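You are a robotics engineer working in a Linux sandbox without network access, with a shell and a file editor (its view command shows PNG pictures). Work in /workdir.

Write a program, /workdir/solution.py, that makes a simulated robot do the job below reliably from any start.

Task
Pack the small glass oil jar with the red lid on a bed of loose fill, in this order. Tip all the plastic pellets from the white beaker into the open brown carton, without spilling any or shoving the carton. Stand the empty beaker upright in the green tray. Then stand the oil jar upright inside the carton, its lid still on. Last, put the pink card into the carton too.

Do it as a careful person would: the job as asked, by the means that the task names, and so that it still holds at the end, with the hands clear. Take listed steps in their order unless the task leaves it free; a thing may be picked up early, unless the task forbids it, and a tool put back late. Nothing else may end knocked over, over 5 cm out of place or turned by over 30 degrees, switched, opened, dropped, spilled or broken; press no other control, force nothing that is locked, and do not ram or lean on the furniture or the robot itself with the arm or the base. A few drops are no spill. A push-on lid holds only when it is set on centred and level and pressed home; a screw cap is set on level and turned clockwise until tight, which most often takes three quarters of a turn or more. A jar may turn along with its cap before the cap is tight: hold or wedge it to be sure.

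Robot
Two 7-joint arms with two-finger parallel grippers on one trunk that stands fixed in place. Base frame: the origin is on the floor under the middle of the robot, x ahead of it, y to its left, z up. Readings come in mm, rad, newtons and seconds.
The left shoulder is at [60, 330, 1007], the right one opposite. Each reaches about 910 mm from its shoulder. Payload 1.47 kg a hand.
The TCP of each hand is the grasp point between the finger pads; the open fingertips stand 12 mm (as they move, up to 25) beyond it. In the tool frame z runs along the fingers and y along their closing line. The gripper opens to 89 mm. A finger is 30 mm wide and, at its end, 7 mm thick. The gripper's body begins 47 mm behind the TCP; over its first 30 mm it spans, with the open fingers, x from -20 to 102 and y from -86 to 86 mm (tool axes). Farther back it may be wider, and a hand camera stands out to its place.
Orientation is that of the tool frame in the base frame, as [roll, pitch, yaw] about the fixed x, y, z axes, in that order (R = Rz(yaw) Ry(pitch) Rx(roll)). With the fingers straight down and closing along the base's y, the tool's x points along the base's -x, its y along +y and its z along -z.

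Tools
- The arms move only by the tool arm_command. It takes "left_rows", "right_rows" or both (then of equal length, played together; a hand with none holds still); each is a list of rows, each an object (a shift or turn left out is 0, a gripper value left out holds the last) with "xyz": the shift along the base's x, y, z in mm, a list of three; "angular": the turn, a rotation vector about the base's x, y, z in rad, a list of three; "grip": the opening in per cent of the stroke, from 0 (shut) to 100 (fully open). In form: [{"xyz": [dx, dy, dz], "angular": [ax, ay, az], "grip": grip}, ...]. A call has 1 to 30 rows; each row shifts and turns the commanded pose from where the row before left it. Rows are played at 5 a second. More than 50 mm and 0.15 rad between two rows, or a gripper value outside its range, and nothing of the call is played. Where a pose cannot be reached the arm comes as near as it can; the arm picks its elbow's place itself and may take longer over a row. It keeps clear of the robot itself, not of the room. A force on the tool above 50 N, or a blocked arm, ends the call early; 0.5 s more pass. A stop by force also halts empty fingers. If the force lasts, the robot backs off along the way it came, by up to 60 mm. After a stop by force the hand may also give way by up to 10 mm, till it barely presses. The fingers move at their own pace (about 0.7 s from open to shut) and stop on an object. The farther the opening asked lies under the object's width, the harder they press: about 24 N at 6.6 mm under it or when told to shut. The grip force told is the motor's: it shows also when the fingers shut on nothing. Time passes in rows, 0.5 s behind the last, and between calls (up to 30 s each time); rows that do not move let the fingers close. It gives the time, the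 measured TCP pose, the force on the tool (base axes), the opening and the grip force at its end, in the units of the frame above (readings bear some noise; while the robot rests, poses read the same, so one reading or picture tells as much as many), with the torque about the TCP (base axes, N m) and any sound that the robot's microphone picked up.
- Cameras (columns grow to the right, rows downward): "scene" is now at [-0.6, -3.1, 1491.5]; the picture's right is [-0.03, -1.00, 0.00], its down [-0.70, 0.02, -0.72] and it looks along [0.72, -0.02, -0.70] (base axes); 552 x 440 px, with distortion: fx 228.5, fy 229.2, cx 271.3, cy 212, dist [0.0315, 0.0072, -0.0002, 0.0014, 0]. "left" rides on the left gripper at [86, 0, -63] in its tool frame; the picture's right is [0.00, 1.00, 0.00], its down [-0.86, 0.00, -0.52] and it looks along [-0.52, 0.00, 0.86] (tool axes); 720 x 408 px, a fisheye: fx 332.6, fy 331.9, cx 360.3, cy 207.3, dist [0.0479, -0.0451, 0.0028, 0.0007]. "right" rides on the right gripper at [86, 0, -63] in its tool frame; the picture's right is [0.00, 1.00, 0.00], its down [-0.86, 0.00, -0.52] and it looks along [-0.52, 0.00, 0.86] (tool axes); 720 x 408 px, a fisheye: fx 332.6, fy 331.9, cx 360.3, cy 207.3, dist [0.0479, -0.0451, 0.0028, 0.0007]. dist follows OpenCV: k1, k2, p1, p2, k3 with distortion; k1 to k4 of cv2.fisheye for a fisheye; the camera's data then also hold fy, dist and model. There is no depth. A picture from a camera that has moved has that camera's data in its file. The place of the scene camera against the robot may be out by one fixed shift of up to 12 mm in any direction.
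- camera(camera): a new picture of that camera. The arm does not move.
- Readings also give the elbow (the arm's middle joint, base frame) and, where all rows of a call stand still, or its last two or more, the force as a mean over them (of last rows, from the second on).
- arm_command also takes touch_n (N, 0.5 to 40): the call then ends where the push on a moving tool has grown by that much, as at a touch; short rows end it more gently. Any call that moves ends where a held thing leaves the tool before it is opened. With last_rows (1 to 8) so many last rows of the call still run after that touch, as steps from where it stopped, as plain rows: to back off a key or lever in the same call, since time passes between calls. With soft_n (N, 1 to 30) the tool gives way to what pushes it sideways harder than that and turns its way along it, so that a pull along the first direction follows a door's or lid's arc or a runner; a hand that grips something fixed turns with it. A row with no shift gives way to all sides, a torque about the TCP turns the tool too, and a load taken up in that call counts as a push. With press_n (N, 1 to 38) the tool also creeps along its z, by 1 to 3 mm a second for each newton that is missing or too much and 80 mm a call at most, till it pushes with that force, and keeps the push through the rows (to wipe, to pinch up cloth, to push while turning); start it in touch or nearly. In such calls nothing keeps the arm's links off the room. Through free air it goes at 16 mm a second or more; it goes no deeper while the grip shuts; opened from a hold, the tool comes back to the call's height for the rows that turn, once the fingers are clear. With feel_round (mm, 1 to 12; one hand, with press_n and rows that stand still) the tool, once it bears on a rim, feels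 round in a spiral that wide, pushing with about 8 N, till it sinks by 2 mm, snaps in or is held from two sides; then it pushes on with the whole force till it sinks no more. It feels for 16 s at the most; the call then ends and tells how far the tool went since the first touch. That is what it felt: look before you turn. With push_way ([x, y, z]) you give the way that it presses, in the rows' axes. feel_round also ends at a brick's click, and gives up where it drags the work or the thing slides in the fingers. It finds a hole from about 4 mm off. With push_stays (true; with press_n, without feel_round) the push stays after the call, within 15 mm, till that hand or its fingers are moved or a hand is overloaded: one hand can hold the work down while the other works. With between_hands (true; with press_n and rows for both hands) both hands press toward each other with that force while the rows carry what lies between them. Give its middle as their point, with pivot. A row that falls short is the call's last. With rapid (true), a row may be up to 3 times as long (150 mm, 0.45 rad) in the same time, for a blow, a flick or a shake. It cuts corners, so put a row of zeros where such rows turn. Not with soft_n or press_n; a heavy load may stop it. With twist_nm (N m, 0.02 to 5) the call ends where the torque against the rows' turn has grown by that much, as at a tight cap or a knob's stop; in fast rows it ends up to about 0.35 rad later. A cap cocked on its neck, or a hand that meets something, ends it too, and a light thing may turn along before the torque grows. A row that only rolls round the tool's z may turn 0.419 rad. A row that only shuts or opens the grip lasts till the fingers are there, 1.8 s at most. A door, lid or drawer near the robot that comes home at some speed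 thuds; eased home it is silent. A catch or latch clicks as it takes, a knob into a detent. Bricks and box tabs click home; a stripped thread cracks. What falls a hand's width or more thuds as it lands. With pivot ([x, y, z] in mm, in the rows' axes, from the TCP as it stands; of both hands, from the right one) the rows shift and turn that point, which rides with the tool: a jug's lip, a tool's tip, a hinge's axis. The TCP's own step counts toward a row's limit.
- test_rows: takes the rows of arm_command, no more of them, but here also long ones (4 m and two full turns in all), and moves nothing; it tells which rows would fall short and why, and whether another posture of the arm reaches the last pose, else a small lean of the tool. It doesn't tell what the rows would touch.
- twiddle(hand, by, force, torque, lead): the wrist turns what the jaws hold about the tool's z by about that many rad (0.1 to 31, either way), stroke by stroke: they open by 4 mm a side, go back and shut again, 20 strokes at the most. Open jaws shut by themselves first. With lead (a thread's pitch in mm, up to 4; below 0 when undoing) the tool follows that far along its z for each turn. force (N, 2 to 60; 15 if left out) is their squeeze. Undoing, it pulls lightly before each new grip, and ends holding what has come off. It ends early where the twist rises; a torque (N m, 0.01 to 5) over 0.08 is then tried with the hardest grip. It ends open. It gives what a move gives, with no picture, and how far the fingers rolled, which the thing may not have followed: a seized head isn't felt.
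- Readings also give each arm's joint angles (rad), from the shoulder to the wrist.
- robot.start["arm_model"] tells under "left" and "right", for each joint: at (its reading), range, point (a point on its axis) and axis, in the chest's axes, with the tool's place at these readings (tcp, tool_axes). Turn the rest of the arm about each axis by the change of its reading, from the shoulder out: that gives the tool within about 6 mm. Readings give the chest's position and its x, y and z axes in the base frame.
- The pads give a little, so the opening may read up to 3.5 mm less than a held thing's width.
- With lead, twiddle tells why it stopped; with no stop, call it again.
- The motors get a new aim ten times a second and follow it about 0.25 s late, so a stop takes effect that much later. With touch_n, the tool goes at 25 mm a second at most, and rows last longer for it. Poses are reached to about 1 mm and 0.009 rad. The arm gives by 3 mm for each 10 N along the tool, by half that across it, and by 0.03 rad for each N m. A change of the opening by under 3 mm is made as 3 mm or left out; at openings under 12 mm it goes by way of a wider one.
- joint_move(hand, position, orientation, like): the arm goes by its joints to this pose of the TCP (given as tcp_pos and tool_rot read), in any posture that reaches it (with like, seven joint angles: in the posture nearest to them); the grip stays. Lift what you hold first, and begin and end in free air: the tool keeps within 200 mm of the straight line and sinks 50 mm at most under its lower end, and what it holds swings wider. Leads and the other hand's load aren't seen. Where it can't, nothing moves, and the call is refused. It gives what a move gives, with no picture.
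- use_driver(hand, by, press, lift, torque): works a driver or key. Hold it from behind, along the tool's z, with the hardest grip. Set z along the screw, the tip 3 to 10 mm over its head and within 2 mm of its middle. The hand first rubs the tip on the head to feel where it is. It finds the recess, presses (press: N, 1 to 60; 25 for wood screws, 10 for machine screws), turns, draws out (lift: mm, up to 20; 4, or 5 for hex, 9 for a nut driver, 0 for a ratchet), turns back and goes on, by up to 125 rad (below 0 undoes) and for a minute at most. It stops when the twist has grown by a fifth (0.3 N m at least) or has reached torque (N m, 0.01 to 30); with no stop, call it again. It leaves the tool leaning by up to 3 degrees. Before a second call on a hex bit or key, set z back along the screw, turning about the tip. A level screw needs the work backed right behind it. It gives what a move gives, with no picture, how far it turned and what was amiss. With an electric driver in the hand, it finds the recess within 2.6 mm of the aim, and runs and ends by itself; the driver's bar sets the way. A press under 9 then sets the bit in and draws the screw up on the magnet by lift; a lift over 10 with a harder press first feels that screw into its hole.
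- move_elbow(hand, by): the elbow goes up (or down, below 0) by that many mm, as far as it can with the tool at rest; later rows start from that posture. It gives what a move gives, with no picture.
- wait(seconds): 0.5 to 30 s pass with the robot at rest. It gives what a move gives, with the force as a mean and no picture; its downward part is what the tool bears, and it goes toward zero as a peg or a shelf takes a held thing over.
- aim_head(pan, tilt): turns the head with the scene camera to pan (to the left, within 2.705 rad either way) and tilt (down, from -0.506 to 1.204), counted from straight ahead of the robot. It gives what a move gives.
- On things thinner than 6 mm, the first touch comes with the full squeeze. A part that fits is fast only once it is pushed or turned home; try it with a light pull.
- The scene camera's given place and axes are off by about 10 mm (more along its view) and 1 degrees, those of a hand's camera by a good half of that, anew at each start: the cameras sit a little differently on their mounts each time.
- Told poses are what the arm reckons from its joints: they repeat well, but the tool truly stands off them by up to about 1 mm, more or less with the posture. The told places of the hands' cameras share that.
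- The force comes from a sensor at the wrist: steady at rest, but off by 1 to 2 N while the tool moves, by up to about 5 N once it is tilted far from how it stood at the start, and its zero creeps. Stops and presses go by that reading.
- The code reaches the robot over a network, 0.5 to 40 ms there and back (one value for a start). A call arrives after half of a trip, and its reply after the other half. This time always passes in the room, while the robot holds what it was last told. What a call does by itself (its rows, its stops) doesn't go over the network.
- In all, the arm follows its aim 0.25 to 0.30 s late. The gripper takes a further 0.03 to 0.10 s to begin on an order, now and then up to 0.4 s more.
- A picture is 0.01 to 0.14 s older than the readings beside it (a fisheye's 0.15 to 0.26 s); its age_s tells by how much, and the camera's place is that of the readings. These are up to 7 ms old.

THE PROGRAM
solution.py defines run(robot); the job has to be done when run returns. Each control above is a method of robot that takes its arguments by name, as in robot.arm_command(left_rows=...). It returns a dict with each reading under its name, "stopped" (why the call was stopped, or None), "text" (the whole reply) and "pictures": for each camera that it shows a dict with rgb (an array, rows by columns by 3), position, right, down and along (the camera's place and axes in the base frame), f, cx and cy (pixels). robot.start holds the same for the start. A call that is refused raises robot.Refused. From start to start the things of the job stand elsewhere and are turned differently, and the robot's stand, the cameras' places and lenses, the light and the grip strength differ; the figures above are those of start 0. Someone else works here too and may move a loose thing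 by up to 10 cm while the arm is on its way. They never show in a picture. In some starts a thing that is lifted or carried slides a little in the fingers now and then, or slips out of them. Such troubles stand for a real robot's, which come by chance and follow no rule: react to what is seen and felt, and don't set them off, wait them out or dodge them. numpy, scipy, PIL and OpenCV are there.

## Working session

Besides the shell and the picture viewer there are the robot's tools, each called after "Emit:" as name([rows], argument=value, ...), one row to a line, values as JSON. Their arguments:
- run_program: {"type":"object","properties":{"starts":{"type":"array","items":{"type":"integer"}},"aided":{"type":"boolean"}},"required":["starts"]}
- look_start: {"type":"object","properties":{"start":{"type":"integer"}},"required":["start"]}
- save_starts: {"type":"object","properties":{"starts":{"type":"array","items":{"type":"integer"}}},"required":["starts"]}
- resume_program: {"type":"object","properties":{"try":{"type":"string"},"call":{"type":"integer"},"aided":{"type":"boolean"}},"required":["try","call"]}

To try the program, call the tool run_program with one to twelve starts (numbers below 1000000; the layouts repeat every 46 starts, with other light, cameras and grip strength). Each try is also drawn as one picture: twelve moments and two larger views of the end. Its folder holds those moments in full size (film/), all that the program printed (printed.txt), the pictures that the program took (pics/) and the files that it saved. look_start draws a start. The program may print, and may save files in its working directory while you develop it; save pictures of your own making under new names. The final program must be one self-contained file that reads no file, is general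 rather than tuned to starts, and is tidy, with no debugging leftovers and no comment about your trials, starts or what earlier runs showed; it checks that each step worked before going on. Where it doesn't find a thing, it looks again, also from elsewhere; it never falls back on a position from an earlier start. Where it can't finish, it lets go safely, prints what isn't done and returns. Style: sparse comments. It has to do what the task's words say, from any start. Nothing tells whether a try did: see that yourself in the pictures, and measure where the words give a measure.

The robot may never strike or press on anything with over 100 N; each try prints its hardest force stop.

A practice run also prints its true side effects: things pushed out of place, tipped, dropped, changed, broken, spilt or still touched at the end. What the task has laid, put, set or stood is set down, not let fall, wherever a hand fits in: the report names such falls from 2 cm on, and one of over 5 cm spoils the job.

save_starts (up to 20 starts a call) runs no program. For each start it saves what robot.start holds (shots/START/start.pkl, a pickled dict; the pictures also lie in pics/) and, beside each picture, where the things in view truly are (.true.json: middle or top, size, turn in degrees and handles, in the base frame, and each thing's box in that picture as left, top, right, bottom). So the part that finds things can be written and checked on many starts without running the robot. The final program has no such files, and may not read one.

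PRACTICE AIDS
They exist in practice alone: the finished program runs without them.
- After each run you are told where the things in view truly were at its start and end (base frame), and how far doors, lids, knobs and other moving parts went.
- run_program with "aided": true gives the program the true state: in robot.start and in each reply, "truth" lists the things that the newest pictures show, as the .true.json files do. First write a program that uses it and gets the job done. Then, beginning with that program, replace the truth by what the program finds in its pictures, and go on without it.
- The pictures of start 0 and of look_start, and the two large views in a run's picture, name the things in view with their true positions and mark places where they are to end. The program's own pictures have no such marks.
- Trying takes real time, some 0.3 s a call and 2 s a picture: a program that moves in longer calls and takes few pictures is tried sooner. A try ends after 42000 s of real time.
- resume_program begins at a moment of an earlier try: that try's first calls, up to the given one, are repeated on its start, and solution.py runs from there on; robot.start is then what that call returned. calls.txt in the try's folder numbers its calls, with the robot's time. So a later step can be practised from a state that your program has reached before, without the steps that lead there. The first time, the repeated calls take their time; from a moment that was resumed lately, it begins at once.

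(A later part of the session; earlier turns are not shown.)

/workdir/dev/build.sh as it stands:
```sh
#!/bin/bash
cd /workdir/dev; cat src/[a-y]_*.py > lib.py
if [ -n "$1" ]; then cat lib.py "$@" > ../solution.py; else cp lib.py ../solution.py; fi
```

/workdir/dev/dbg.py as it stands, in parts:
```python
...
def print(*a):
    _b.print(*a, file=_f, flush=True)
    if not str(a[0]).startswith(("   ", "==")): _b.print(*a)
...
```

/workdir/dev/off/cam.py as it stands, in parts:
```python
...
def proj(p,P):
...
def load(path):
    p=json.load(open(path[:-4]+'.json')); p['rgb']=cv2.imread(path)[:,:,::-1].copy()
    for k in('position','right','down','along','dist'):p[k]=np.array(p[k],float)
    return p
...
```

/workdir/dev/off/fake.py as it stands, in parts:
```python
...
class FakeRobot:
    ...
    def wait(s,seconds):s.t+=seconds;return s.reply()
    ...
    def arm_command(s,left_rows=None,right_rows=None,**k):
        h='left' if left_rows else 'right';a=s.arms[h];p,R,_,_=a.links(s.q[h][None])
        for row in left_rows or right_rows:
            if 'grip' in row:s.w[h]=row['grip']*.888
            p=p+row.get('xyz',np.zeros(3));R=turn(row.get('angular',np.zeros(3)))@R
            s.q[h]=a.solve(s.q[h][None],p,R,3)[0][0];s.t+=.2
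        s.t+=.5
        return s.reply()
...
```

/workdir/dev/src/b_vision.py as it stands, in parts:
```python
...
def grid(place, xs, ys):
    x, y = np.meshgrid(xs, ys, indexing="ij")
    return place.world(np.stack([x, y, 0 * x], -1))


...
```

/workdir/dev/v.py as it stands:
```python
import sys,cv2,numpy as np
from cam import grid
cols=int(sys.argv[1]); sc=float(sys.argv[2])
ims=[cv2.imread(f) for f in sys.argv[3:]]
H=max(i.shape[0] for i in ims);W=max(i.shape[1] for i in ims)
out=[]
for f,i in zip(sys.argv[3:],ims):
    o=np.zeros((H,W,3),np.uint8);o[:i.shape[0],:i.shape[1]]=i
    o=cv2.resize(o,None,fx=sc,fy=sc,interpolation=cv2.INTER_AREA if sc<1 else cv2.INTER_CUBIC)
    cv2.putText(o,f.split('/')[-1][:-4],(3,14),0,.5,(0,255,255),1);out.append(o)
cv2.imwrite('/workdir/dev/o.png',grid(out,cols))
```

```bash
cd /workdir/runs; for s in 33 34; do echo "=== $s"; awk '/step pack_jar/{p=1} p' 027_start$s/dbg.txt | grep -v "   plan" | head -48 | cut -c1-210; done
```

```text
=== 33
   step pack_jar at call 63
   JM 65 right from [0.16, 0.24, -0.54, 2.03, 1.56, 1.59, -1.36] like [-0.12, -0.08, -0.25, 2.03, 1.19, 1.67, -0.42] got [0.04, -0.09, -0.4, 2.04, 1.19, 1.65, -0.41]
   look 70 t=121 from [ 428.   64. 1119.] carton [-1.5 -0.5] tray [ 1.9 -1.4] beaker [-0.2 -1. ]
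   bed 0.87440515 [62.  6.  9.] 7845.3867
   grip 71 left 88.8 0.1 [-0.4, -0.3, -0.2] [405.3, 30.3, 1010.5]
   look 73 t=124 from [ 428.   64. 1119.] carton [-1.5 -0.6] tray [ 1.7 -1.4] beaker [-0.2 -1. ]
   look 75 t=125 from [ 323. -383. 1206.] carton [-1.5 -0.6] tray [2.4 4.5] beaker [-0.2 -1. ] jar [1.1 0.5] card [0.6 3. ]
   look 78 t=133 from [ 474.  416. 1050.] carton [-1.5 -0.6] jar [ 1.1 -1.1]
   look 81 t=137 from [474. 413. 954.] jar [ 0.8 -1.7]
   grip 83 left 54.1 28.1 [-0.7, -0.4, 0.1] [519.5, 332.9, 818.8]
   INHAND 84 jar [ 2.2 -0.1 36.2] tilt 0 tooltilt -90 0 w 54.1
   INHAND 85 jar [ 2.6  1.9 86.7] tilt 2 tooltilt -90 0 w 49.2
pack_jar: the jar slipped out
   MOVED 88 arm_command jar [  -1.    0. -101.] to [519. 337. 782.] tilt 0 yaw -134.0
   text 88 ['heard: thud']
   grip 88 left 88.3 0.0 [-0.5, 0.0, -0.1] [519.3, 333.6, 969.2]
   look 90 t=148 from [ 473.  413. 1040.] carton [-1.5 -0.6] jar [ 0.5 -1. ]
   look 93 t=154 from [ 474.  416. 1049.] carton [-1.5 -0.6] jar [ 0.6 -1.2]
   look 96 t=157 from [474. 416. 953.] jar [ 0.6 -1.7]
   grip 98 left 54.5 27.9 [-1.6, -0.6, 0.0] [520.4, 335.1, 818.4]
   INHAND 99 jar [ 1.9  0.5 35.2] tilt 0 tooltilt -90 0 w 54.5
   INHAND 100 jar [ 2.6 -1.5 86.4] tilt 1 tooltilt -90 0 w 49.9
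pack_jar: the jar slipped out
   MOVED 103 arm_command jar [   0.    1. -100.] to [518. 338. 782.] tilt 0 yaw -130.0
   text 103 ['heard: thud']
   grip 103 left 88.8 0.0 [-0.2, -0.4, -0.3] [520.2, 335.2, 968.2]
   look 105 t=169 from [ 474.  415. 1039.] carton [-1.5 -0.6] jar [ 0.9 -1.2]
   look 108 t=175 from [ 454.  401. 1049.] carton [-1.5 -0.6] jar [ 1.3 -0.5]
   look 111 t=178 from [454. 403. 953.] jar [ 1.5 -1.4]
   grip 113 left 55.7 28.0 [-0.3, 0.0, -0.3] [519.7, 336.5, 818.1]
   INHAND 114 jar [ 1.7  0.5 35.7] tilt 0 tooltilt -90 0 w 55.7
   INHAND 115 jar [-76.4 -42.9 187.7] tilt 89 tooltilt -90 0 w 0.0
   stop 115 arm_command stopped in row 7 (left hand): the held thing left the tool [([-0.7, -0.2, -0.1], [0.01, -0.11, 0.01], [520.1, 336.2, 935.9])]
pack_jar: stopped in row 7 (left hand): the held thing left the tool; the commanded pose is now the measured one
   grip 118 left 88.8 0.0 [-0.6, 0.1, 0.2] [520.0, 336.3, 935.8]
   look 120 t=190 from [ 455.  401. 1007.] carton [-0.5  0.4]
   look 122 t=191 from [ 323. -383. 1206.] carton [-0.5  0.4] tray [2.5 4.5] beaker [-0.2 -1. ] card [0.6 2.9]
   look 129 t=201 from [ 426.  222. 1239.]
   look 140 t=219 from [ 427. -222. 1227.]
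   look 148 t=232 from [ 467.  405. 1138.]
   look 152 t=237 from [ 469. -403. 1127.]
   look 160 t=250 from [ 295.  152. 1298.]
   look 172 t=269 from [ 297. -152. 1287.]
   look 180 t=281 from [ 315.  385. 1217.]
   look 184 t=284 from [ 319. -384. 1207.]
pack_jar: the jar is nowhere to be seen
   grip 188 left 88.8 0.0 [-0.9, -0.1, 0.1] [398.9, 340.8, 1149.8]
   look 190 t=292 from [ 315.  385. 1217.] carton [-0.5  0.4]
=== 34
   step pack_jar at call 62
   look 69 t=123 from [ 513.  191. 1125.] carton [1.7 1. ]
   bed 0.89059216 [60. -6.  9.] 8606.91
   grip 70 left 88.8 0.0 [0.0, -0.1, 0.3] [500.0, 151.5, 1010.8]
   look 72 t=125 from [ 513.  191. 1125.] carton [1.7 0.9]
   look 74 t=126 from [ 319. -378. 1214.] carton [1.7 0.9] tray [ 2.4 -7.9] beaker [-0.  -1.3] jar [-2.8  1.9] card [ 1.8 -6.6]
   look 77 t=134 from [ 699.  424. 1075.] jar [1.2 0.1]
   look 80 t=138 from [706. 443. 983.] jar [ 1.  -1.4]
   grip 82 left 55.7 21.5 [-0.2, 0.3, 0.1] [700.5, 400.5, 819.0]
   INHAND 83 jar [-12.3  -0.3  34.7] tilt 0 tooltilt -70 0 w 55.7
   INHAND 84 jar [-25.3   0.2  68.9] tilt 0 tooltilt -70 0 w 50.9
pack_jar: the jar slipped out
   MOVED 87 arm_command jar [  91.   -3. -144.] to [791. 398. 752.] tilt 86 yaw -87.0
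   text 87 ['heard: thud']
   grip 87 left 88.8 0.0 [-0.1, 0.0, 0.4] [699.9, 400.4, 969.0]
   look 89 t=150 from [ 710.  464. 1072.]
   look 91 t=151 from [ 318. -378. 1214.] carton [1.7 0.9] tray [ 2.3 -7.5] beaker [-0.  -1.3] card [ 1.8 -6.2]
   look 97 t=160 from [ 422.  219. 1244.]
   look 108 t=178 from [ 432. -219. 1233.]
   look 116 t=190 from [ 463.  405. 1143.]
   look 120 t=196 from [ 471. -397. 1134.]
   look 128 t=208 from [ 291.  147. 1302.]
   look 140 t=227 from [ 302. -149. 1295.]
   look 148 t=239 from [ 310.  384. 1221.]
   look 152 t=242 from [ 321. -378. 1214.]
pack_jar: the jar is nowhere to be seen
   grip 156 left 88.8 0.0 [0.0, -0.1, -0.1] [398.5, 339.6, 1150.3]
   look 158 t=250 from [ 310.  384. 1221.] carton [1.7 0.9] card [ 1.8 -6.2]
   look 160 t=251 from [ 318. -378. 1214.] carton [1.7 0.9] tray [ 2.2 -7.3] beaker [-0.  -1.3] card [ 1.8 -5.9]
   look 167 t=261 from [ 422.  218. 1244.]
   look 178 t=280 from [ 432. -219. 1234.]
   look 186 t=292 from [ 463.  405. 1142.]
   look 191 t=298 from [ 471. -398. 1134.]
   look 200 t=310 from [ 290.  147. 1303.]
   look 212 t=329 from [ 301. -149. 1294.]
   look 220 t=340 from [ 310.  384. 1221.]
   look 224 t=343 from [ 321. -378. 1214.]
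pack_jar: the jar is nowhere to be seen
   grip 228 left 88.8 0.2 [0.1, -0.6, 0.1] [398.7, 340.1, 1150.2]
   look 230 t=350 from [ 310.  384. 1221.] carton [1.7 0.9] card [ 1.8 -5.9]
   look 232 t=352 from [ 318. -378. 1214.] carton [1.7 0.9] tray [ 1.9 -7.6] beaker [-0.  -1.3] card [ 1.6 -6.3]
   look 239 t=362 from [ 422.  218. 1244.]
   look 250 t=380 from [ 433. -219. 1234.]
   look 258 t=393 from [ 463.  405. 1143.]
   look 262 t=399 from [ 471. -398. 1134.]
   look 270 t=411 from [ 290.  147. 1302.]
   look 282 t=430 from [ 302. -149. 1294.]
   look 290 t=441 from [ 310.  383. 1222.]
```

View /workdir/runs/027_start33/film.png

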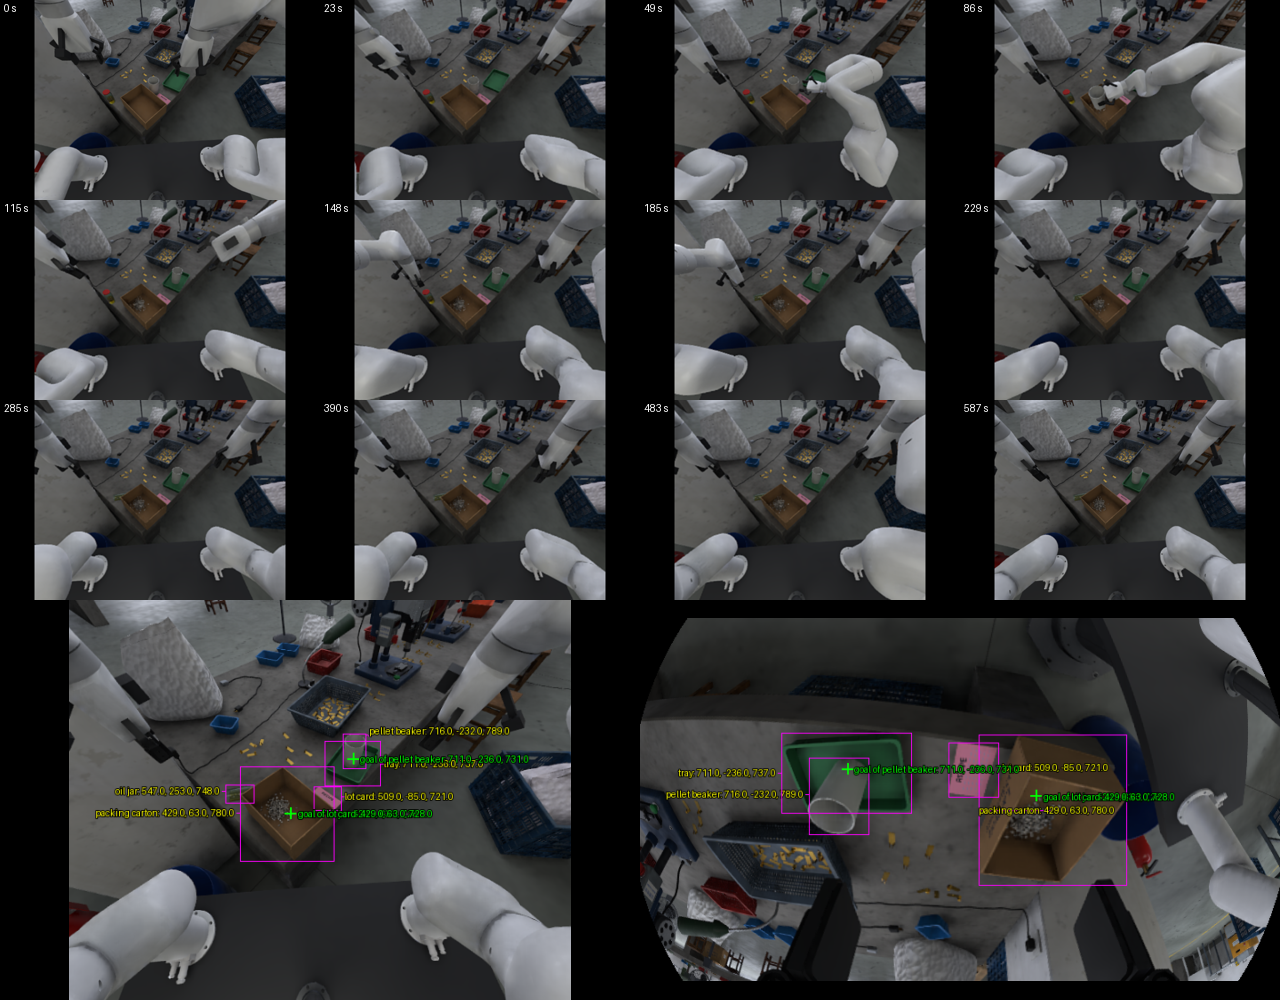

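```bash
cd /workdir/runs; for d in 022_* 023_* 026_* 027_*; do echo "$d $(grep -B1 -m1 'INHAND.*jar' $d/dbg.txt | head -1 | awk '{print "w",$4,"F",$5}') $(grep 'INHAND.*jar' $d/dbg.txt | sed -E 's/.*INHAND ([0-9]+) jar (\[[^]]*\]) tilt ([0-9]+) tooltilt (-?[0-9]+).*/\1\2t\3 d\4/' | tr -s ' ' | tr '\n' ' ')"; done | cut -c1-200; sed -n 80,90p 027_start33/calls.txt | cut -c1-400
```

```text
022_start3 w 55.2 F 27.9 84[ 0.9 -0.1 35.8]t0 d-90 
022_start5 w 55.6 F 27.3 86[-2.4 0.5 35.1]t0 d-90 
022_start6 w 55.7 F 27.9 78[ 0.2 0.4 35.9]t0 d-90 
022_start8 w 55.6 F 28.3 77[-1.9 0.2 36.6]t0 d-90 
023_start10 w 55.5 F 27.7 84[ 1.8 0.1 37.5]t0 d-89 95[ 1.4 1.5 35.1]t1 d-90 
023_start11 w 55.4 F 25.5 83[-2.6 0.3 36.2]t0 d-90 
023_start12 w 55.7 F 27.9 86[-0.2 -0.2 35.4]t0 d-90 97[ 2. -1.3 34. ]t1 d-90 
023_start13 w 55.6 F 28.1 86[-1.9 0. 36.7]t0 d-90 
023_start14 w 55.2 F 28.0 86[-14.1 -0.3 34.3]t0 d-70 
023_start15  
023_start16 w 55.1 F 25.9 84[-1.4 -0.4 37.1]t0 d-90 
023_start17 w 54.8 F 27.8 86[-2.2 -0. 36.7]t0 d-90 
023_start18 w 55.6 F 27.9 84[-14.6 -0. 34.8]t0 d-70 95[-13.4 1.8 33.2]t1 d-70 
023_start19 w 55.2 F 28.1 88[ 0.4 0.3 36.5]t0 d-90 
023_start20 w 55.6 F 27.4 86[-14.1 0.8 34.4]t0 d-70 97[-14.9 1.5 31.7]t1 d-70 
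023_start9 w 55.5 F 28.7 86[13.7 -0.4 33.7]t0 d-70 
026_start13 w 55.6 F 28.6 83[-1.6 -0.4 37.6]t0 d-90 
026_start15  
026_start21 w 55.4 F 21.0 86[ 1.5 -0.7 37.2]t0 d-90 93[ 3.2 2.2 35.5]t1 d-90 
026_start22 w 55.2 F 28.1 83[ 0.4 -0.3 36.2]t0 d-90 
026_start23 w 55.6 F 22.9 81[-12.5 -0.6 34.2]t0 d-70 88[-12.2 1.6 32.5]t1 d-70 
026_start24 w 54.9 F 28.1 75[ 0.8 -0.3 36.1]t0 d-90 82[ 1.1 2.3 34.8]t1 d-90 
027_start15 w 54.9 F 25.4 79[ 9.8 -0.3 35.4]t0 d-70 86[ 7. -1.2 35.1]t1 d-70 
027_start22 w 55.2 F 28.0 84[ 0.9 0.4 36.1]t0 d-90 91[ 2.2 2.4 34.9]t0 d-90 
027_start25 w 54.3 F 27.6 84[ 1.1 -0.1 36. ]t0 d-90 89[ 1.1 0.7 43.3]t0 d-90 
027_start26 w 55.6 F 28.1 83[ 0.8 -0.1 35.4]t0 d-90 90[ 3.1 -0.6 34.3]t1 d-90 
027_start27 w 54.8 F 28.6 74[ 1.4 0.2 36.3]t0 d-90 
027_start28 w 54.2 F 23.5 75[ 2. 0.1 36.5]t0 d-90 82[ 3.1 -1.7 34.8]t1 d-90 
027_start29 w 54.7 F 27.5 83[ 2.2 -0.3 35.8]t0 d-90 
027_start30 w 54.2 F 28.2 77[-13.8 -0.5 34.7]t0 d-70 84[-11.2 -0. 33.2]t1 d-70 
027_start31 w 54.7 F 28.1 83[-14.1 -0.4 34.8]t0 d-70 85[-15.3 -0.2 38.3]t2 d-70 88[-18.1 0.6 43.4]t3 d-70 91[-15. 2.1 43.8]t1 d-70 
027_start32 w 55.2 F 27.7 86[ 1. -0.1 38.5]t0 d-90 
027_start33 w 54.1 F 28.1 84[ 2.2 -0.1 36.2]t0 d-90 85[ 2.6 1.9 86.7]t2 d-90 99[ 1.9 0.5 35.2]t0 d-90 100[ 2.6 -1.5 86.4]t1 d-90 114[ 1.7 0.5 35.7]t0 d-90 115[-76.4 -42.9 187.7]t89 d-90 
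027_start34 w 55.7 F 21.5 83[-12.3 -0.3 34.7]t0 d-70 84[-25.3 0.2 68.9]t0 d-70 
80 136.6 s wait
81 136.6 s camera
82 138.7 s arm_command
83 140.1 s arm_command
84 141.2 s arm_command
85 143.6 s arm_command
86 144.6 s wait
87 145.8 s arm_command
88 147.2 s arm_command
89 148.2 s wait
90 148.2 s camera
```

```bash
cd /workdir/dev; cat > x10.py <<'E'

def run(robot):
    def rep(tag, r):
        j = [x for x in r.get("truth") or [] if x["name"] == "oil jar"]
        c = j[0]["centre"] if j else None
        _b.print(tag, "t", r["t"], "z", r["left_tcp_pos"][2], "F", r["left_force"], "w", r["left_gripper_width"], "g", r["left_grasp_force"], "jar", c, "rel", c and round(r["left_tcp_pos"][2] - c[2], 1), r["stopped"])
    rep("start", robot.start | {"stopped": None})
    for i in range(15):
        rep(i, robot.arm_command(left_rows=[{"xyz": [0, 0, 2.5]}] * 4 + [{}] * 2))
    rep("wait", robot.wait(seconds=5))
    for i in range(2):
        rep("down", robot.arm_command(left_rows=[{"xyz": [0, 0, -20]}] * 4 + [{}] * 2))
        rep("up", robot.arm_command(left_rows=[{"xyz": [0, 0, 20]}] * 4 + [{}] * 2))
E
./build.sh dbg.py x10.py
```

```text
(no output)
```

Emit:
resume_program(try="027_start33", call=83, aided=true)

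```text
start 33: the program ran to its end; ended at 179 s after 20 calls; force stops 0; side effects: oil jar is still touched; picture: runs/028_start33/film.png
truly, at the start (base frame, mm): pellet beaker middle [615.0, -18.0, 785.0], turned -118.0 degrees; packing carton middle [430.0, 64.0, 780.0], turned 41.0 degrees; tray middle [711.0, -236.0, 737.0], turned 145.0 degrees; oil jar middle [518.0, 335.0, 782.0], turned -137.0 degrees; lot card middle [509.0, -85.0, 721.0], turned -135.0 degrees; lid middle [518.0, 335.0, 849.0], turned -137.0 degrees
truly, at the end (base frame, mm): pellet beaker middle [716.0, -232.0, 789.0], turned -127.0 degrees; packing carton middle [430.0, 64.0, 780.0], turned 41.0 degrees; tray middle [711.0, -236.0, 737.0], turned 145.0 degrees; oil jar middle [518.0, 335.0, 912.0], turned -137.0 degrees; lot card middle [509.0, -85.0, 721.0], turned -135.0 degrees; lid middle [518.0, 335.0, 978.0], turned -137.0 degrees; work lamp plug middle [677.0, 526.0, 860.0], turned 45.0 degrees; brass contact middle [802.0, 252.0, 727.0], turned 102.0 degrees; brass contact middle [830.0, 291.0, 727.0], turned -54.0 degrees; brass contact middle [742.0, 64.0, 727.0], turned -142.0 degrees; brass contact middle [872.0, 253.0, 727.0], turned 50.0 degrees
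start t 140.1 z 818.6 F [-0.7, -0.4, 0.1] w 54.1 g 27.9 jar [519.0, 335.0, 783.0] rel 35.6 None
0 t 141.8 z 828.8 F [-0.3, 0.0, -2.3] w 54.1 g 28.2 jar [519.0, 335.0, 793.0] rel 35.8 None
1 t 143.6 z 840.0 F [-0.5, -0.5, 0.3] w 54.5 g 28.1 jar [519.0, 335.0, 783.0] rel 57.0 None
2 t 145.3 z 849.0 F [-0.4, -0.3, -2.1] w 54.5 g 28.2 jar [518.0, 335.0, 791.0] rel 58.0 None
3 t 147.1 z 859.0 F [-0.5, -0.3, -2.4] w 54.5 g 28.2 jar [518.0, 335.0, 801.0] rel 58.0 None
4 t 148.8 z 869.0 F [-0.6, -0.2, -2.0] w 54.5 g 27.9 jar [518.0, 335.0, 811.0] rel 58.0 None
5 t 150.6 z 879.1 F [-0.2, -0.2, -2.4] w 54.5 g 27.6 jar [518.0, 336.0, 822.0] rel 57.1 None
6 t 152.3 z 889.2 F [-0.5, -0.4, -2.2] w 54.5 g 27.7 jar [518.0, 336.0, 832.0] rel 57.2 None
7 t 154.1 z 898.9 F [-0.5, -0.5, -2.4] w 54.5 g 27.9 jar [518.0, 336.0, 841.0] rel 57.9 None
8 t 155.9 z 908.9 F [-0.5, -0.5, -2.1] w 54.5 g 28.5 jar [519.0, 336.0, 851.0] rel 57.9 None
9 t 157.6 z 918.7 F [-0.8, -0.1, -2.3] w 54.5 g 27.9 jar [518.0, 336.0, 861.0] rel 57.7 None
10 t 159.4 z 928.8 F [-0.6, -0.5, -2.4] w 54.5 g 28.1 jar [519.0, 335.0, 872.0] rel 56.8 None
11 t 161.2 z 938.8 F [-0.6, -0.3, -2.0] w 54.5 g 27.6 jar [518.0, 336.0, 881.0] rel 57.8 None
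12 t 162.9 z 949.0 F [-0.5, -0.2, -2.6] w 54.5 g 27.9 jar [519.0, 336.0, 892.0] rel 57.0 None
13 t 164.7 z 958.5 F [-0.5, -0.2, -2.0] w 54.5 g 28.0 jar [518.0, 336.0, 901.0] rel 57.5 None
14 t 166.4 z 968.8 F [-0.7, -0.4, -2.5] w 54.5 g 28.4 jar [518.0, 336.0, 911.0] rel 57.8 None
wait t 171.9 z 968.7 F [-0.6, -0.4, -2.3] w 54.5 g 28.2 jar [518.0, 336.0, 911.0] rel 57.7 None
down t 173.7 z 888.5 F [-0.6, -0.5, -2.1] w 54.5 g 28.4 jar [518.0, 336.0, 831.0] rel 57.5 None
up t 175.4 z 969.3 F [-0.6, 0.0, -2.1] w 54.5 g 27.4 jar [518.0, 335.0, 912.0] rel 57.3 None
down t 177.2 z 889.3 F [-0.6, -0.3, -2.3] w 54.5 g 28.3 jar [518.0, 335.0, 832.0] rel 57.3 None
up t 179.0 z 969.2 F [-0.7, -0.3, -2.7] w 54.5 g 27.7 jar [518.0, 335.0, 912.0] rel 57.2 None
```

```bash
cd /workdir/runs; for s in 26 32; do echo "=== $s"; awk '/step pack_card/{p=1} p' 027_start$s/dbg.txt | grep -v "   plan" | grep -E "card|grip|stop|pinch|edge" | sed -E 's/(carton|tray|beaker|jar) \[[^]]*\]( tilt[0-9]+)?//g' | head -40 | cut -c1-170; done
```

```text
=== 26
   step pack_card at call 94
   look 97 t=164 from [ 311. -375. 1209.]     card [-0.3 -2.1]
   grip 98 right 88.8 0.1 [0.1, 0.2, -0.1] [346.8, -285.0, 1169.9]
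   look 101 t=173 from [ 543. -138. 1038.]   card [ 0.7 -1.6]
   edge 0.68 -45.0 235.4873734152917
   card [360.9  72.1   0. ] 89.51582743557242
   grip 102 right 0.0 22.5 [-0.5, 0.1, 0.6] [517.2, -154.9, 937.0]
   look 107 t=191 from [510. -39. 816.] card [ 1.  -1.8]
   stop 108 arm_command stopped in row 9 (right hand): TOUCH [([0.2, 0.0, 0.1], [0.0, 0.02, 0.0], [562.1, -105.7, 746.7])]
   MOVED 110 arm_command card [-11. -63.   0.] to [ 540. -178.  721.] tilt 0 yaw -136.0
   grip 113 right 88.8 0.1 [-0.1, 0.1, 0.3] [546.4, -176.4, 894.3]
   look 116 t=208 from [ 569. -161. 1038.] card [ 0.7 -0.4]
   edge 0.48 -45.0 235.48737341529167
   card [396.9  19.3   0. ] 88.63607496380173
   pinch (np.float64(127.0), np.float64(76.0), 90, 0) 0 [ 14.    0.  120.3] 2.6336425627820086
   grip 117 right 30.0 0.1 [-0.3, 0.2, 0.1] [572.3, -201.9, 941.1]
   look 120 t=216 from [ 473. -341.  844.] card [-0.1 -1.8]
   MOVED 121 arm_command card [87. 48.  0.] to [ 626. -131.  721.] tilt 0 yaw -141.0
   grip 123 right 0.0 22.3 [-0.3, 0.7, -0.4] [488.3, -207.6, 722.8]
   grip 124 right 30.0 0.0 [-0.4, 0.7, 0.0] [488.3, -207.6, 722.8]
pack_card: the jaws missed the card
   grip 129 right 88.8 0.1 [-0.7, 0.8, -0.3] [458.6, -236.3, 853.0]
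   look 143 t=256 from [ 311. -376. 1209.]     card [-0.3 -1.9]
   grip 144 right 88.8 0.0 [-0.3, 0.4, 0.1] [347.2, -285.1, 1169.8]
   look 147 t=261 from [ 568. -184. 1039.]   card [-0.6 -1.2]
   edge 0.52 -45.0 234.48737341529173
   card [424.1 114.2   0. ] 84.19502799641786
   grip 148 right 0.0 22.6 [-0.3, 0.1, 0.0] [569.3, -153.3, 937.8]
   look 153 t=276 from [ 625. -206.  816.] card [-0.5 -0.8]
   stop 154 arm_command stopped in row 10 (right hand): TOUCH [([-0.5, 0.0, 0.7], [0.01, -0.06, 0.0], [635.6, -121.1, 747.0])]
   MOVED 156 arm_command card [-64. -66.   0.] to [ 562. -197.  721.] tilt 0 yaw -140.0
   grip 159 right 88.8 0.1 [-0.3, 0.1, -0.2] [563.5, -194.2, 894.8]
   look 162 t=293 from [ 566. -184. 1038.] card [-0.2 -1.5]
   edge 0.37 -45.0 234.4873734152917
   card [425.9  22.4   0. ] 85.32659566431627
   pinch (np.float64(127.0), np.float64(76.0), -90, 15) 0 [-19.3  -0.  119.6] 2.4596111628103916
   grip 163 right 30.0 0.2 [-0.2, 0.3, 0.1] [565.3, -142.9, 941.1]
   look 167 t=299 from [ 399. -280.  863.] card [-0.  -2.3]
   grip 170 right 2.4 24.0 [-1.1, 0.8, -0.4] [527.2, -244.7, 721.7]
   INHAND 171 card [-1.3  0.  58.3] tilt 0 tooltilt 0 90 w 2.4
=== 32
   step pack_card at call 97
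   look 103 t=174 from [ 316. -381. 1220.]     card [ 0.1 -3.2]
   grip 104 right 88.8 0.0 [-0.6, 0.3, 0.2] [343.3, -290.8, 1155.9]
   look 107 t=180 from [ 501. -174. 1050.]  card [ 0.7 -1.1]
   edge 0.46 -44.74999999999999 184.88378842951084
   card [359.3  68.    0. ] 87.89894689827193
   grip 108 right 0.0 22.5 [-0.4, 0.5, 0.2] [492.7, -138.7, 941.1]
   look 113 t=195 from [ 526. -238.  827.] card [-0.6 -0.6]
   stop 114 arm_command stopped in row 9 (right hand): TOUCH [([-0.5, 0.4, 0.7], [-0.04, -0.06, 0.01], [529.1, -150.7, 746.6])]
   MOVED 116 arm_command card [-31. -34.   0.] to [ 487. -194.  721.] tilt 0 yaw 43.0
   grip 119 right 88.8 0.0 [-0.7, 0.3, 0.2] [490.5, -190.3, 894.1]
   look 122 t=209 from [ 500. -174. 1049.]   card [ 1.3 -1.5]
   edge 0.39 -44.74999999999999 184.87551596187697
   card [361.2  21.5   0. ] 87.9448200044796
   pinch (np.float64(127.0), np.float64(76.0), -90, 15) 0 [-19.3  -0.  119.6] 2.4336893505902983
   grip 123 right 30.0 0.1 [-0.5, 0.4, 0.2] [509.3, -138.5, 941.3]
   look 128 t=216 from [ 320. -294.  855.] card [-1.  -0.1]
   MOVED 129 arm_command card [73. 12.  0.] to [ 559. -182.  721.] tilt 0 yaw 44.0
   grip 131 right 0.0 22.7 [-0.8, 0.9, 0.5] [454.1, -243.3, 721.7]
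   grip 132 right 30.0 0.0 [-0.8, 0.9, 0.6] [454.1, -243.3, 721.7]
pack_card: the jaws missed the card
   grip 137 right 88.8 0.0 [-0.8, 1.0, 0.4] [432.3, -278.4, 851.4]
   look 142 t=237 from [ 420.   29. 1119.]   card [ 2.3 -0.8]
   look 146 t=247 from [ 422.   28. 1106.]   card [-0.7  1.4]
   look 150 t=254 from [ 316. -382. 1220.]     card [ 0.7 -4. ]
   grip 151 right 88.8 0.2 [-0.3, 0.6, 0.1] [343.2, -291.3, 1155.9]
   look 154 t=259 from [ 532. -208. 1050.]   card [ 1.  -1.4]
   edge 0.61 -44.74999999999999 185.57925239867814
   card [404.3  80.7   0. ] 89.08302428740444
   grip 155 right 0.0 21.8 [-0.5, 0.4, 0.3] [526.7, -172.6, 941.0]
   look 160 t=275 from [ 567. -261.  827.] card [-0.5 -0.7]
   stop 161 arm_command stopped in row 9 (right hand): TOUCH [([-0.4, 0.4, 0.8], [-0.07, -0.06, 0.0], [570.9, -172.4, 746.2])]
   MOVED 163 arm_command card [-41. -42.   0.] to [ 519. -224.  721.] tilt 0 yaw 45.0
   grip 166 right 88.8 0.0 [-0.7, 0.4, 0.1] [521.6, -222.0, 893.5]
   look 169 t=291 from [ 529. -209. 1049.] card [1.2 0.2]
   edge 0.46 -44.74999999999999 186.07204856792652
   card [404.5  22.1   0. ] 89.21658828178985
   pinch (np.float64(127.0), np.float64(76.0), 90, 0) 0 [ 14.    0.  120.3] 2.3710881325373636
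   grip 170 right 30.0 0.1 [-0.1, 0.5, 0.2] [514.3, -188.8, 937.8]
   look 176 t=300 from [ 449. -397.  849.] card [-0.8 -0. ]
```

```bash
cd /workdir/runs; for d in 023_* 026_* 027_*; do echo "$d $(grep -B1 -m1 'INHAND.*beaker' $d/dbg.txt | head -1 | awk '{print "w",$4,"F",$5}') $(grep 'INHAND.*beaker' $d/dbg.txt | sed -E 's/.*INHAND ([0-9]+) beaker (\[[^]]*\]) tilt ([0-9]+).* w (.*)/\1\2t\3 w\4/' | tr -s ' ' | tr '\n' ' ')"; done | cut -c1-220
```

```text
023_start10 w 84.8 F 27.8 35[-6.5 0.5 5.4]t0 w84.8 
023_start11 w 83.9 F 25.5 34[-6.1 -0.2 6.3]t0 w83.9 38[-2.8 -0.5 5.6]t0 w82.8 53[1.5 0.1 4.9]t0 w82.4 60[-1.1 -0. 6.5]t0 w88.9 
023_start12 w 84.7 F 27.9 35[-6.5 0.5 4.7]t0 w84.7 
023_start13 w 83.2 F 27.9 34[-6.1 0.1 6. ]t0 w83.2 47[-2.7 -0.4 5.2]t70 w82.8 53[ 2. -0.3 4.3]t0 w82.0 58[ 7.5 -0.1 2.7]t0 w81.6 
023_start14 w 84.0 F 16.7 35[-6.6 -0. 5. ]t0 w84.0 
023_start15 w 84.8 F 25.5 33[-6.3 -0.2 5.3]t0 w84.8 
023_start16 w 85.3 F 20.9 35[-5.6 0.2 5.8]t0 w85.3 
023_start17 w 84.7 F 26.9 35[-6.3 0.4 4.9]t0 w84.7 
023_start18 w 83.7 F 17.0 33[-5.8 -0. 5.1]t0 w83.7 
023_start19 w 84.8 F 23.0 34[-6.9 -0.3 5.4]t0 w84.8 
023_start20 w 85.3 F 25.9 34[-5.9 -0.3 6.1]t0 w85.3 
023_start9 w 85.2 F 27.5 35[-6.5 -0.2 5.9]t0 w85.2 
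026_start13 w 83.2 F 27.9 38[-6. 0.2 5.4]t0 w83.2 
026_start15 w 84.8 F 25.3 36[-6.4 -0.7 5.4]t0 w84.8 
026_start21 w 84.8 F 21.2 39[-6.1 -0. 6.6]t0 w84.8 
026_start22 w 84.5 F 27.9 39[-6. 1.3 6.1]t0 w84.5 45[-6.8 -1.9 5.9]t130 w84.5 51[-6. 1.4 6.3]t0 w84.5 
026_start23 w 84.8 F 23.1 37[-6.3 0.2 5.3]t0 w84.8 
026_start24 w 85.1 F 22.2 35[-6.1 -0. 5.5]t0 w85.1 
027_start15 w 85.1 F 25.7 37[-7.2 -0.5 5.1]t0 w85.1 
027_start22 w 84.5 F 27.5 39[-5.9 0.9 6.3]t0 w84.5 46[-6.1 -1.9 6.4]t132 w84.5 50[-6.4 1. 5.7]t0 w84.5 
027_start25 w 84.0 F 19.2 39[-6.8 -0.4 5.6]t0 w84.0 41[0.5 0.1 4. ]t0 w82.4 45[3.2 0.1 3. ]t129 w82.0 48[9.5 0.2 2.7]t70 w81.2 58[15. -0.6 1.4]t0 w80.9 59[3.7 2. 3.8]t0 w88.8 
027_start26 w 85.2 F 21.4 38[-6.8 -0.5 6.1]t0 w85.2 
027_start27 w 84.4 F 28.0 31[-16.2 -0.2 6.9]t2 w85.2 40[-9.6 0.3 5.6]t70 w83.6 50[-5.7 -0.5 5.6]t2 w83.2 
027_start28 w 85.2 F 20.9 31[-6.2 0.3 4.9]t0 w85.2 46[1.4 0.3 4.2]t1 w82.5 49[ 6.5 -0.7 3.2]t1 w81.5 51[ 2.3 -1. 5. ]t0 w88.7 
027_start29 w 85.1 F 27.5 38[-6.3 0.1 5.2]t0 w85.1 
027_start30 w 85.0 F 22.7 37[-6.4 0.1 5.4]t0 w85.0 
027_start31 w 84.4 F 22.5 38[-6.4 0.4 6.2]t0 w84.4 
027_start32 w 84.0 F 17.0 39[-6. -0.2 6.8]t0 w84.0 49[ 2.9 -0.1 4.1]t35 w81.9 54[ 7.5 -1. 3.7]t1 w81.6 58[14.9 -1. 2.5]t1 w80.7 
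027_start33 w 84.9 F 27.9 39[-6.9 0.2 5.9]t0 w84.9 
027_start34 w 84.7 F 21.4 38[-5.8 -0.5 6.4]t0 w84.7 
```

```bash
cd /workdir/dev; cat > x11.py <<'E'

def run(robot):
    r = robot.wait(seconds=0.5)
    _b.print(r["left_force"], r["left_gripper_width"], r["left_tcp_pos"], r["left_tool_rot"], [x["centre"] for x in r["truth"] if x["name"] == "oil jar"])
    robot.camera(camera="left")
E
./build.sh dbg.py x11.py
```

```text
(no output)
```

Emit:
resume_program(try="027_start33", call=84, aided=true)

```text
start 33: the program ran to its end; ended at 142 s after 2 calls; force stops 0; side effects: oil jar is still touched; picture: runs/029_start33/film.png
truly, at the start (base frame, mm): pellet beaker middle [615.0, -18.0, 785.0], turned -118.0 degrees; packing carton middle [430.0, 64.0, 780.0], turned 41.0 degrees; tray middle [711.0, -236.0, 737.0], turned 145.0 degrees; oil jar middle [518.0, 335.0, 782.0], turned -137.0 degrees; lot card middle [509.0, -85.0, 721.0], turned -135.0 degrees; lid middle [518.0, 335.0, 849.0], turned -137.0 degrees
truly, at the end (base frame, mm): pellet beaker middle [716.0, -232.0, 789.0], turned -127.0 degrees; packing carton middle [430.0, 64.0, 780.0], turned 41.0 degrees; tray middle [711.0, -236.0, 737.0], turned 145.0 degrees; oil jar middle [518.0, 335.0, 795.0], turned -137.0 degrees; lot card middle [509.0, -85.0, 721.0], turned -135.0 degrees; lid middle [518.0, 335.0, 861.0], turned -137.0 degrees; work lamp plug middle [677.0, 526.0, 860.0], turned 45.0 degrees; brass contact middle [802.0, 252.0, 727.0], turned 102.0 degrees; brass contact middle [830.0, 291.0, 727.0], turned -54.0 degrees; brass contact middle [742.0, 64.0, 727.0], turned -142.0 degrees; brass contact middle [872.0, 253.0, 727.0], turned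 50.0 degrees; brass contact middle [892.0, 211.0, 727.0], turned -7.0 degrees; brass contact middle [827.0, 64.0, 727.0], turned -135.0 degrees
[-0.3, -0.2, -2.1] 54.1 [519.3, 333.2, 830.8] [3.14, -0.003, 2.107] [[518.0, 335.0, 795.0]]
```

Emit:
resume_program(try="027_start33", call=85, aided=true)

```text
start 33: the program ran to its end; ended at 145 s after 2 calls; force stops 0; side effects: oil jar is still touched; picture: runs/030_start33/film.png
truly, at the start (base frame, mm): pellet beaker middle [615.0, -18.0, 785.0], turned -118.0 degrees; packing carton middle [430.0, 64.0, 780.0], turned 41.0 degrees; tray middle [711.0, -236.0, 737.0], turned 145.0 degrees; oil jar middle [518.0, 335.0, 782.0], turned -137.0 degrees; lot card middle [509.0, -85.0, 721.0], turned -135.0 degrees; lid middle [518.0, 335.0, 849.0], turned -137.0 degrees
truly, at the end (base frame, mm): pellet beaker middle [716.0, -232.0, 789.0], turned -127.0 degrees; packing carton middle [430.0, 64.0, 780.0], turned 41.0 degrees; tray middle [711.0, -236.0, 737.0], turned 145.0 degrees; oil jar middle [519.0, 335.0, 932.0], turned -137.0 degrees; lot card middle [509.0, -85.0, 721.0], turned -135.0 degrees; lid middle [519.0, 335.0, 999.0], turned -137.0 degrees; work lamp plug middle [677.0, 526.0, 860.0], turned 45.0 degrees; brass contact middle [802.0, 252.0, 727.0], turned 102.0 degrees; brass contact middle [830.0, 291.0, 727.0], turned -54.0 degrees; brass contact middle [742.0, 64.0, 727.0], turned -142.0 degrees; brass contact middle [872.0, 253.0, 727.0], turned 50.0 degrees
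[-0.5, 0.0, -2.4] 54.1 [519.6, 333.6, 968.6] [3.14, -0.003, 2.107] [[519.0, 335.0, 932.0]]
```

Emit:
resume_program(try="027_start34", call=84, aided=true)

```text
start 34: the program ran to its end; ended at 146 s after 2 calls; force stops 0; side effects: oil jar/cap is still touched; picture: runs/031_start34/film.png
truly, at the start (base frame, mm): pellet beaker middle [652.0, -177.0, 785.0], turned -36.0 degrees; packing carton middle [514.0, 190.0, 780.0], turned 146.0 degrees; tray middle [793.0, -382.0, 737.0], turned 135.0 degrees; oil jar middle [699.0, 401.0, 782.0], turned -37.0 degrees; lot card middle [455.0, -78.0, 721.0], turned 147.0 degrees
truly, at the end (base frame, mm): pellet beaker middle [797.0, -388.0, 789.0], turned -83.0 degrees; packing carton middle [514.0, 190.0, 780.0], turned 146.0 degrees; tray middle [793.0, -382.0, 737.0], turned 135.0 degrees; oil jar middle [700.0, 401.0, 896.0], turned -39.0 degrees; lot card middle [455.0, -78.0, 721.0], turned 147.0 degrees; lid middle [700.0, 401.0, 962.0], turned -39.0 degrees; work lamp plug middle [677.0, 526.0, 860.0], turned 45.0 degrees; brass contact middle [830.0, 291.0, 727.0], turned -54.0 degrees; brass contact middle [802.0, 252.0, 727.0], turned 102.0 degrees; brass contact middle [872.0, 253.0, 727.0], turned 50.0 degrees; brass contact middle [892.0, 211.0, 727.0], turned -7.0 degrees; small parts bin middle [1007.0, 405.0, 745.0], turned -105.0 degrees; work lamp cord middle [1004.0, 270.0, 729.0]; brass contact middle [742.0, 64.0, 727.0], turned -142.0 degrees; brass contact middle [827.0, 64.0, 727.0], turned -135.0 degrees
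[-0.2, 0.0, -1.9] 50.9 [700.1, 400.3, 969.1] [-3.14, -0.349, 1.419] [[700.0, 401.0, 896.0]]
```

```bash
cd /workdir/dev; ls ../runs/0{29,30,31}_*/pics/*left.png; python3 v.py 2 0.8 $(ls ../runs/030_start33/pics/*left.png | tail -1) $(ls ../runs/031_start34/pics/*left.png | tail -1)
```

```text
../runs/029_start33/pics/108_left.png
../runs/030_start33/pics/109_left.png
../runs/031_start34/pics/108_left.png
```

View /workdir/dev/o.png

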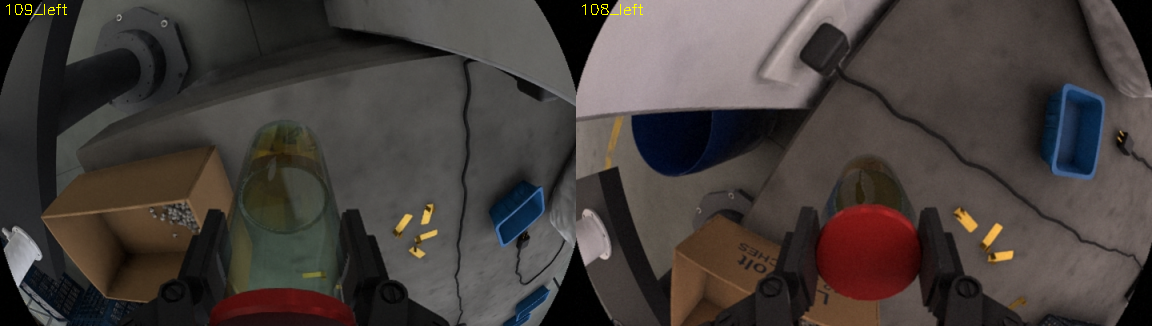

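```bash
cd /workdir/dev; ls ../runs/027_start33/pics/ | grep left.png | sed -n 12,20p | tr '\n' ' '; ls ../runs/027_start34/pics/ | grep left.png | sed -n 8,14p| tr '\n' ' '; python3 - <<'E'
import glob,cam,numpy as np,cv2
ims=[]
for d,P in (('027_start33',(547,253,748)),('027_start34',(791,400,751))):
    fs=sorted(glob.glob(f'../runs/{d}/pics/*left.png'))
    k=0
    for f in fs:
        n=int(f.split('/')[-1][:3])
        p=cam.load(f)
        if n<(112 if '33' in d[-2:] else 84): continue
        uv=cam.proj(p,np.array([P],float))[0]
        if not(20<uv[0]<700 and 10<uv[1]<400): continue
        im=cv2.getRectSubPix(p['rgb'][:,:,::-1].copy(),(200,160),tuple(float(x) for x in uv)); im=cv2.resize(im,None,fx=1.8,fy=1.8,interpolation=cv2.INTER_CUBIC)
        cv2.putText(im,d[-2:]+' '+str(n),(3,14),0,.5,(0,255,255),1); ims.append(im); k+=1
        if k==4: break
cv2.imwrite('o.png',cam.grid(ims,4))
E
```

```text
115_left.png 119_left.png 129_left.png 133_left.png 136_left.png 146_left.png 156_left.png 178_left.png 191_left.png 091_left.png 097_left.png 100_left.png 111_left.png 120_left.png 142_left.png 155_left.png 
```

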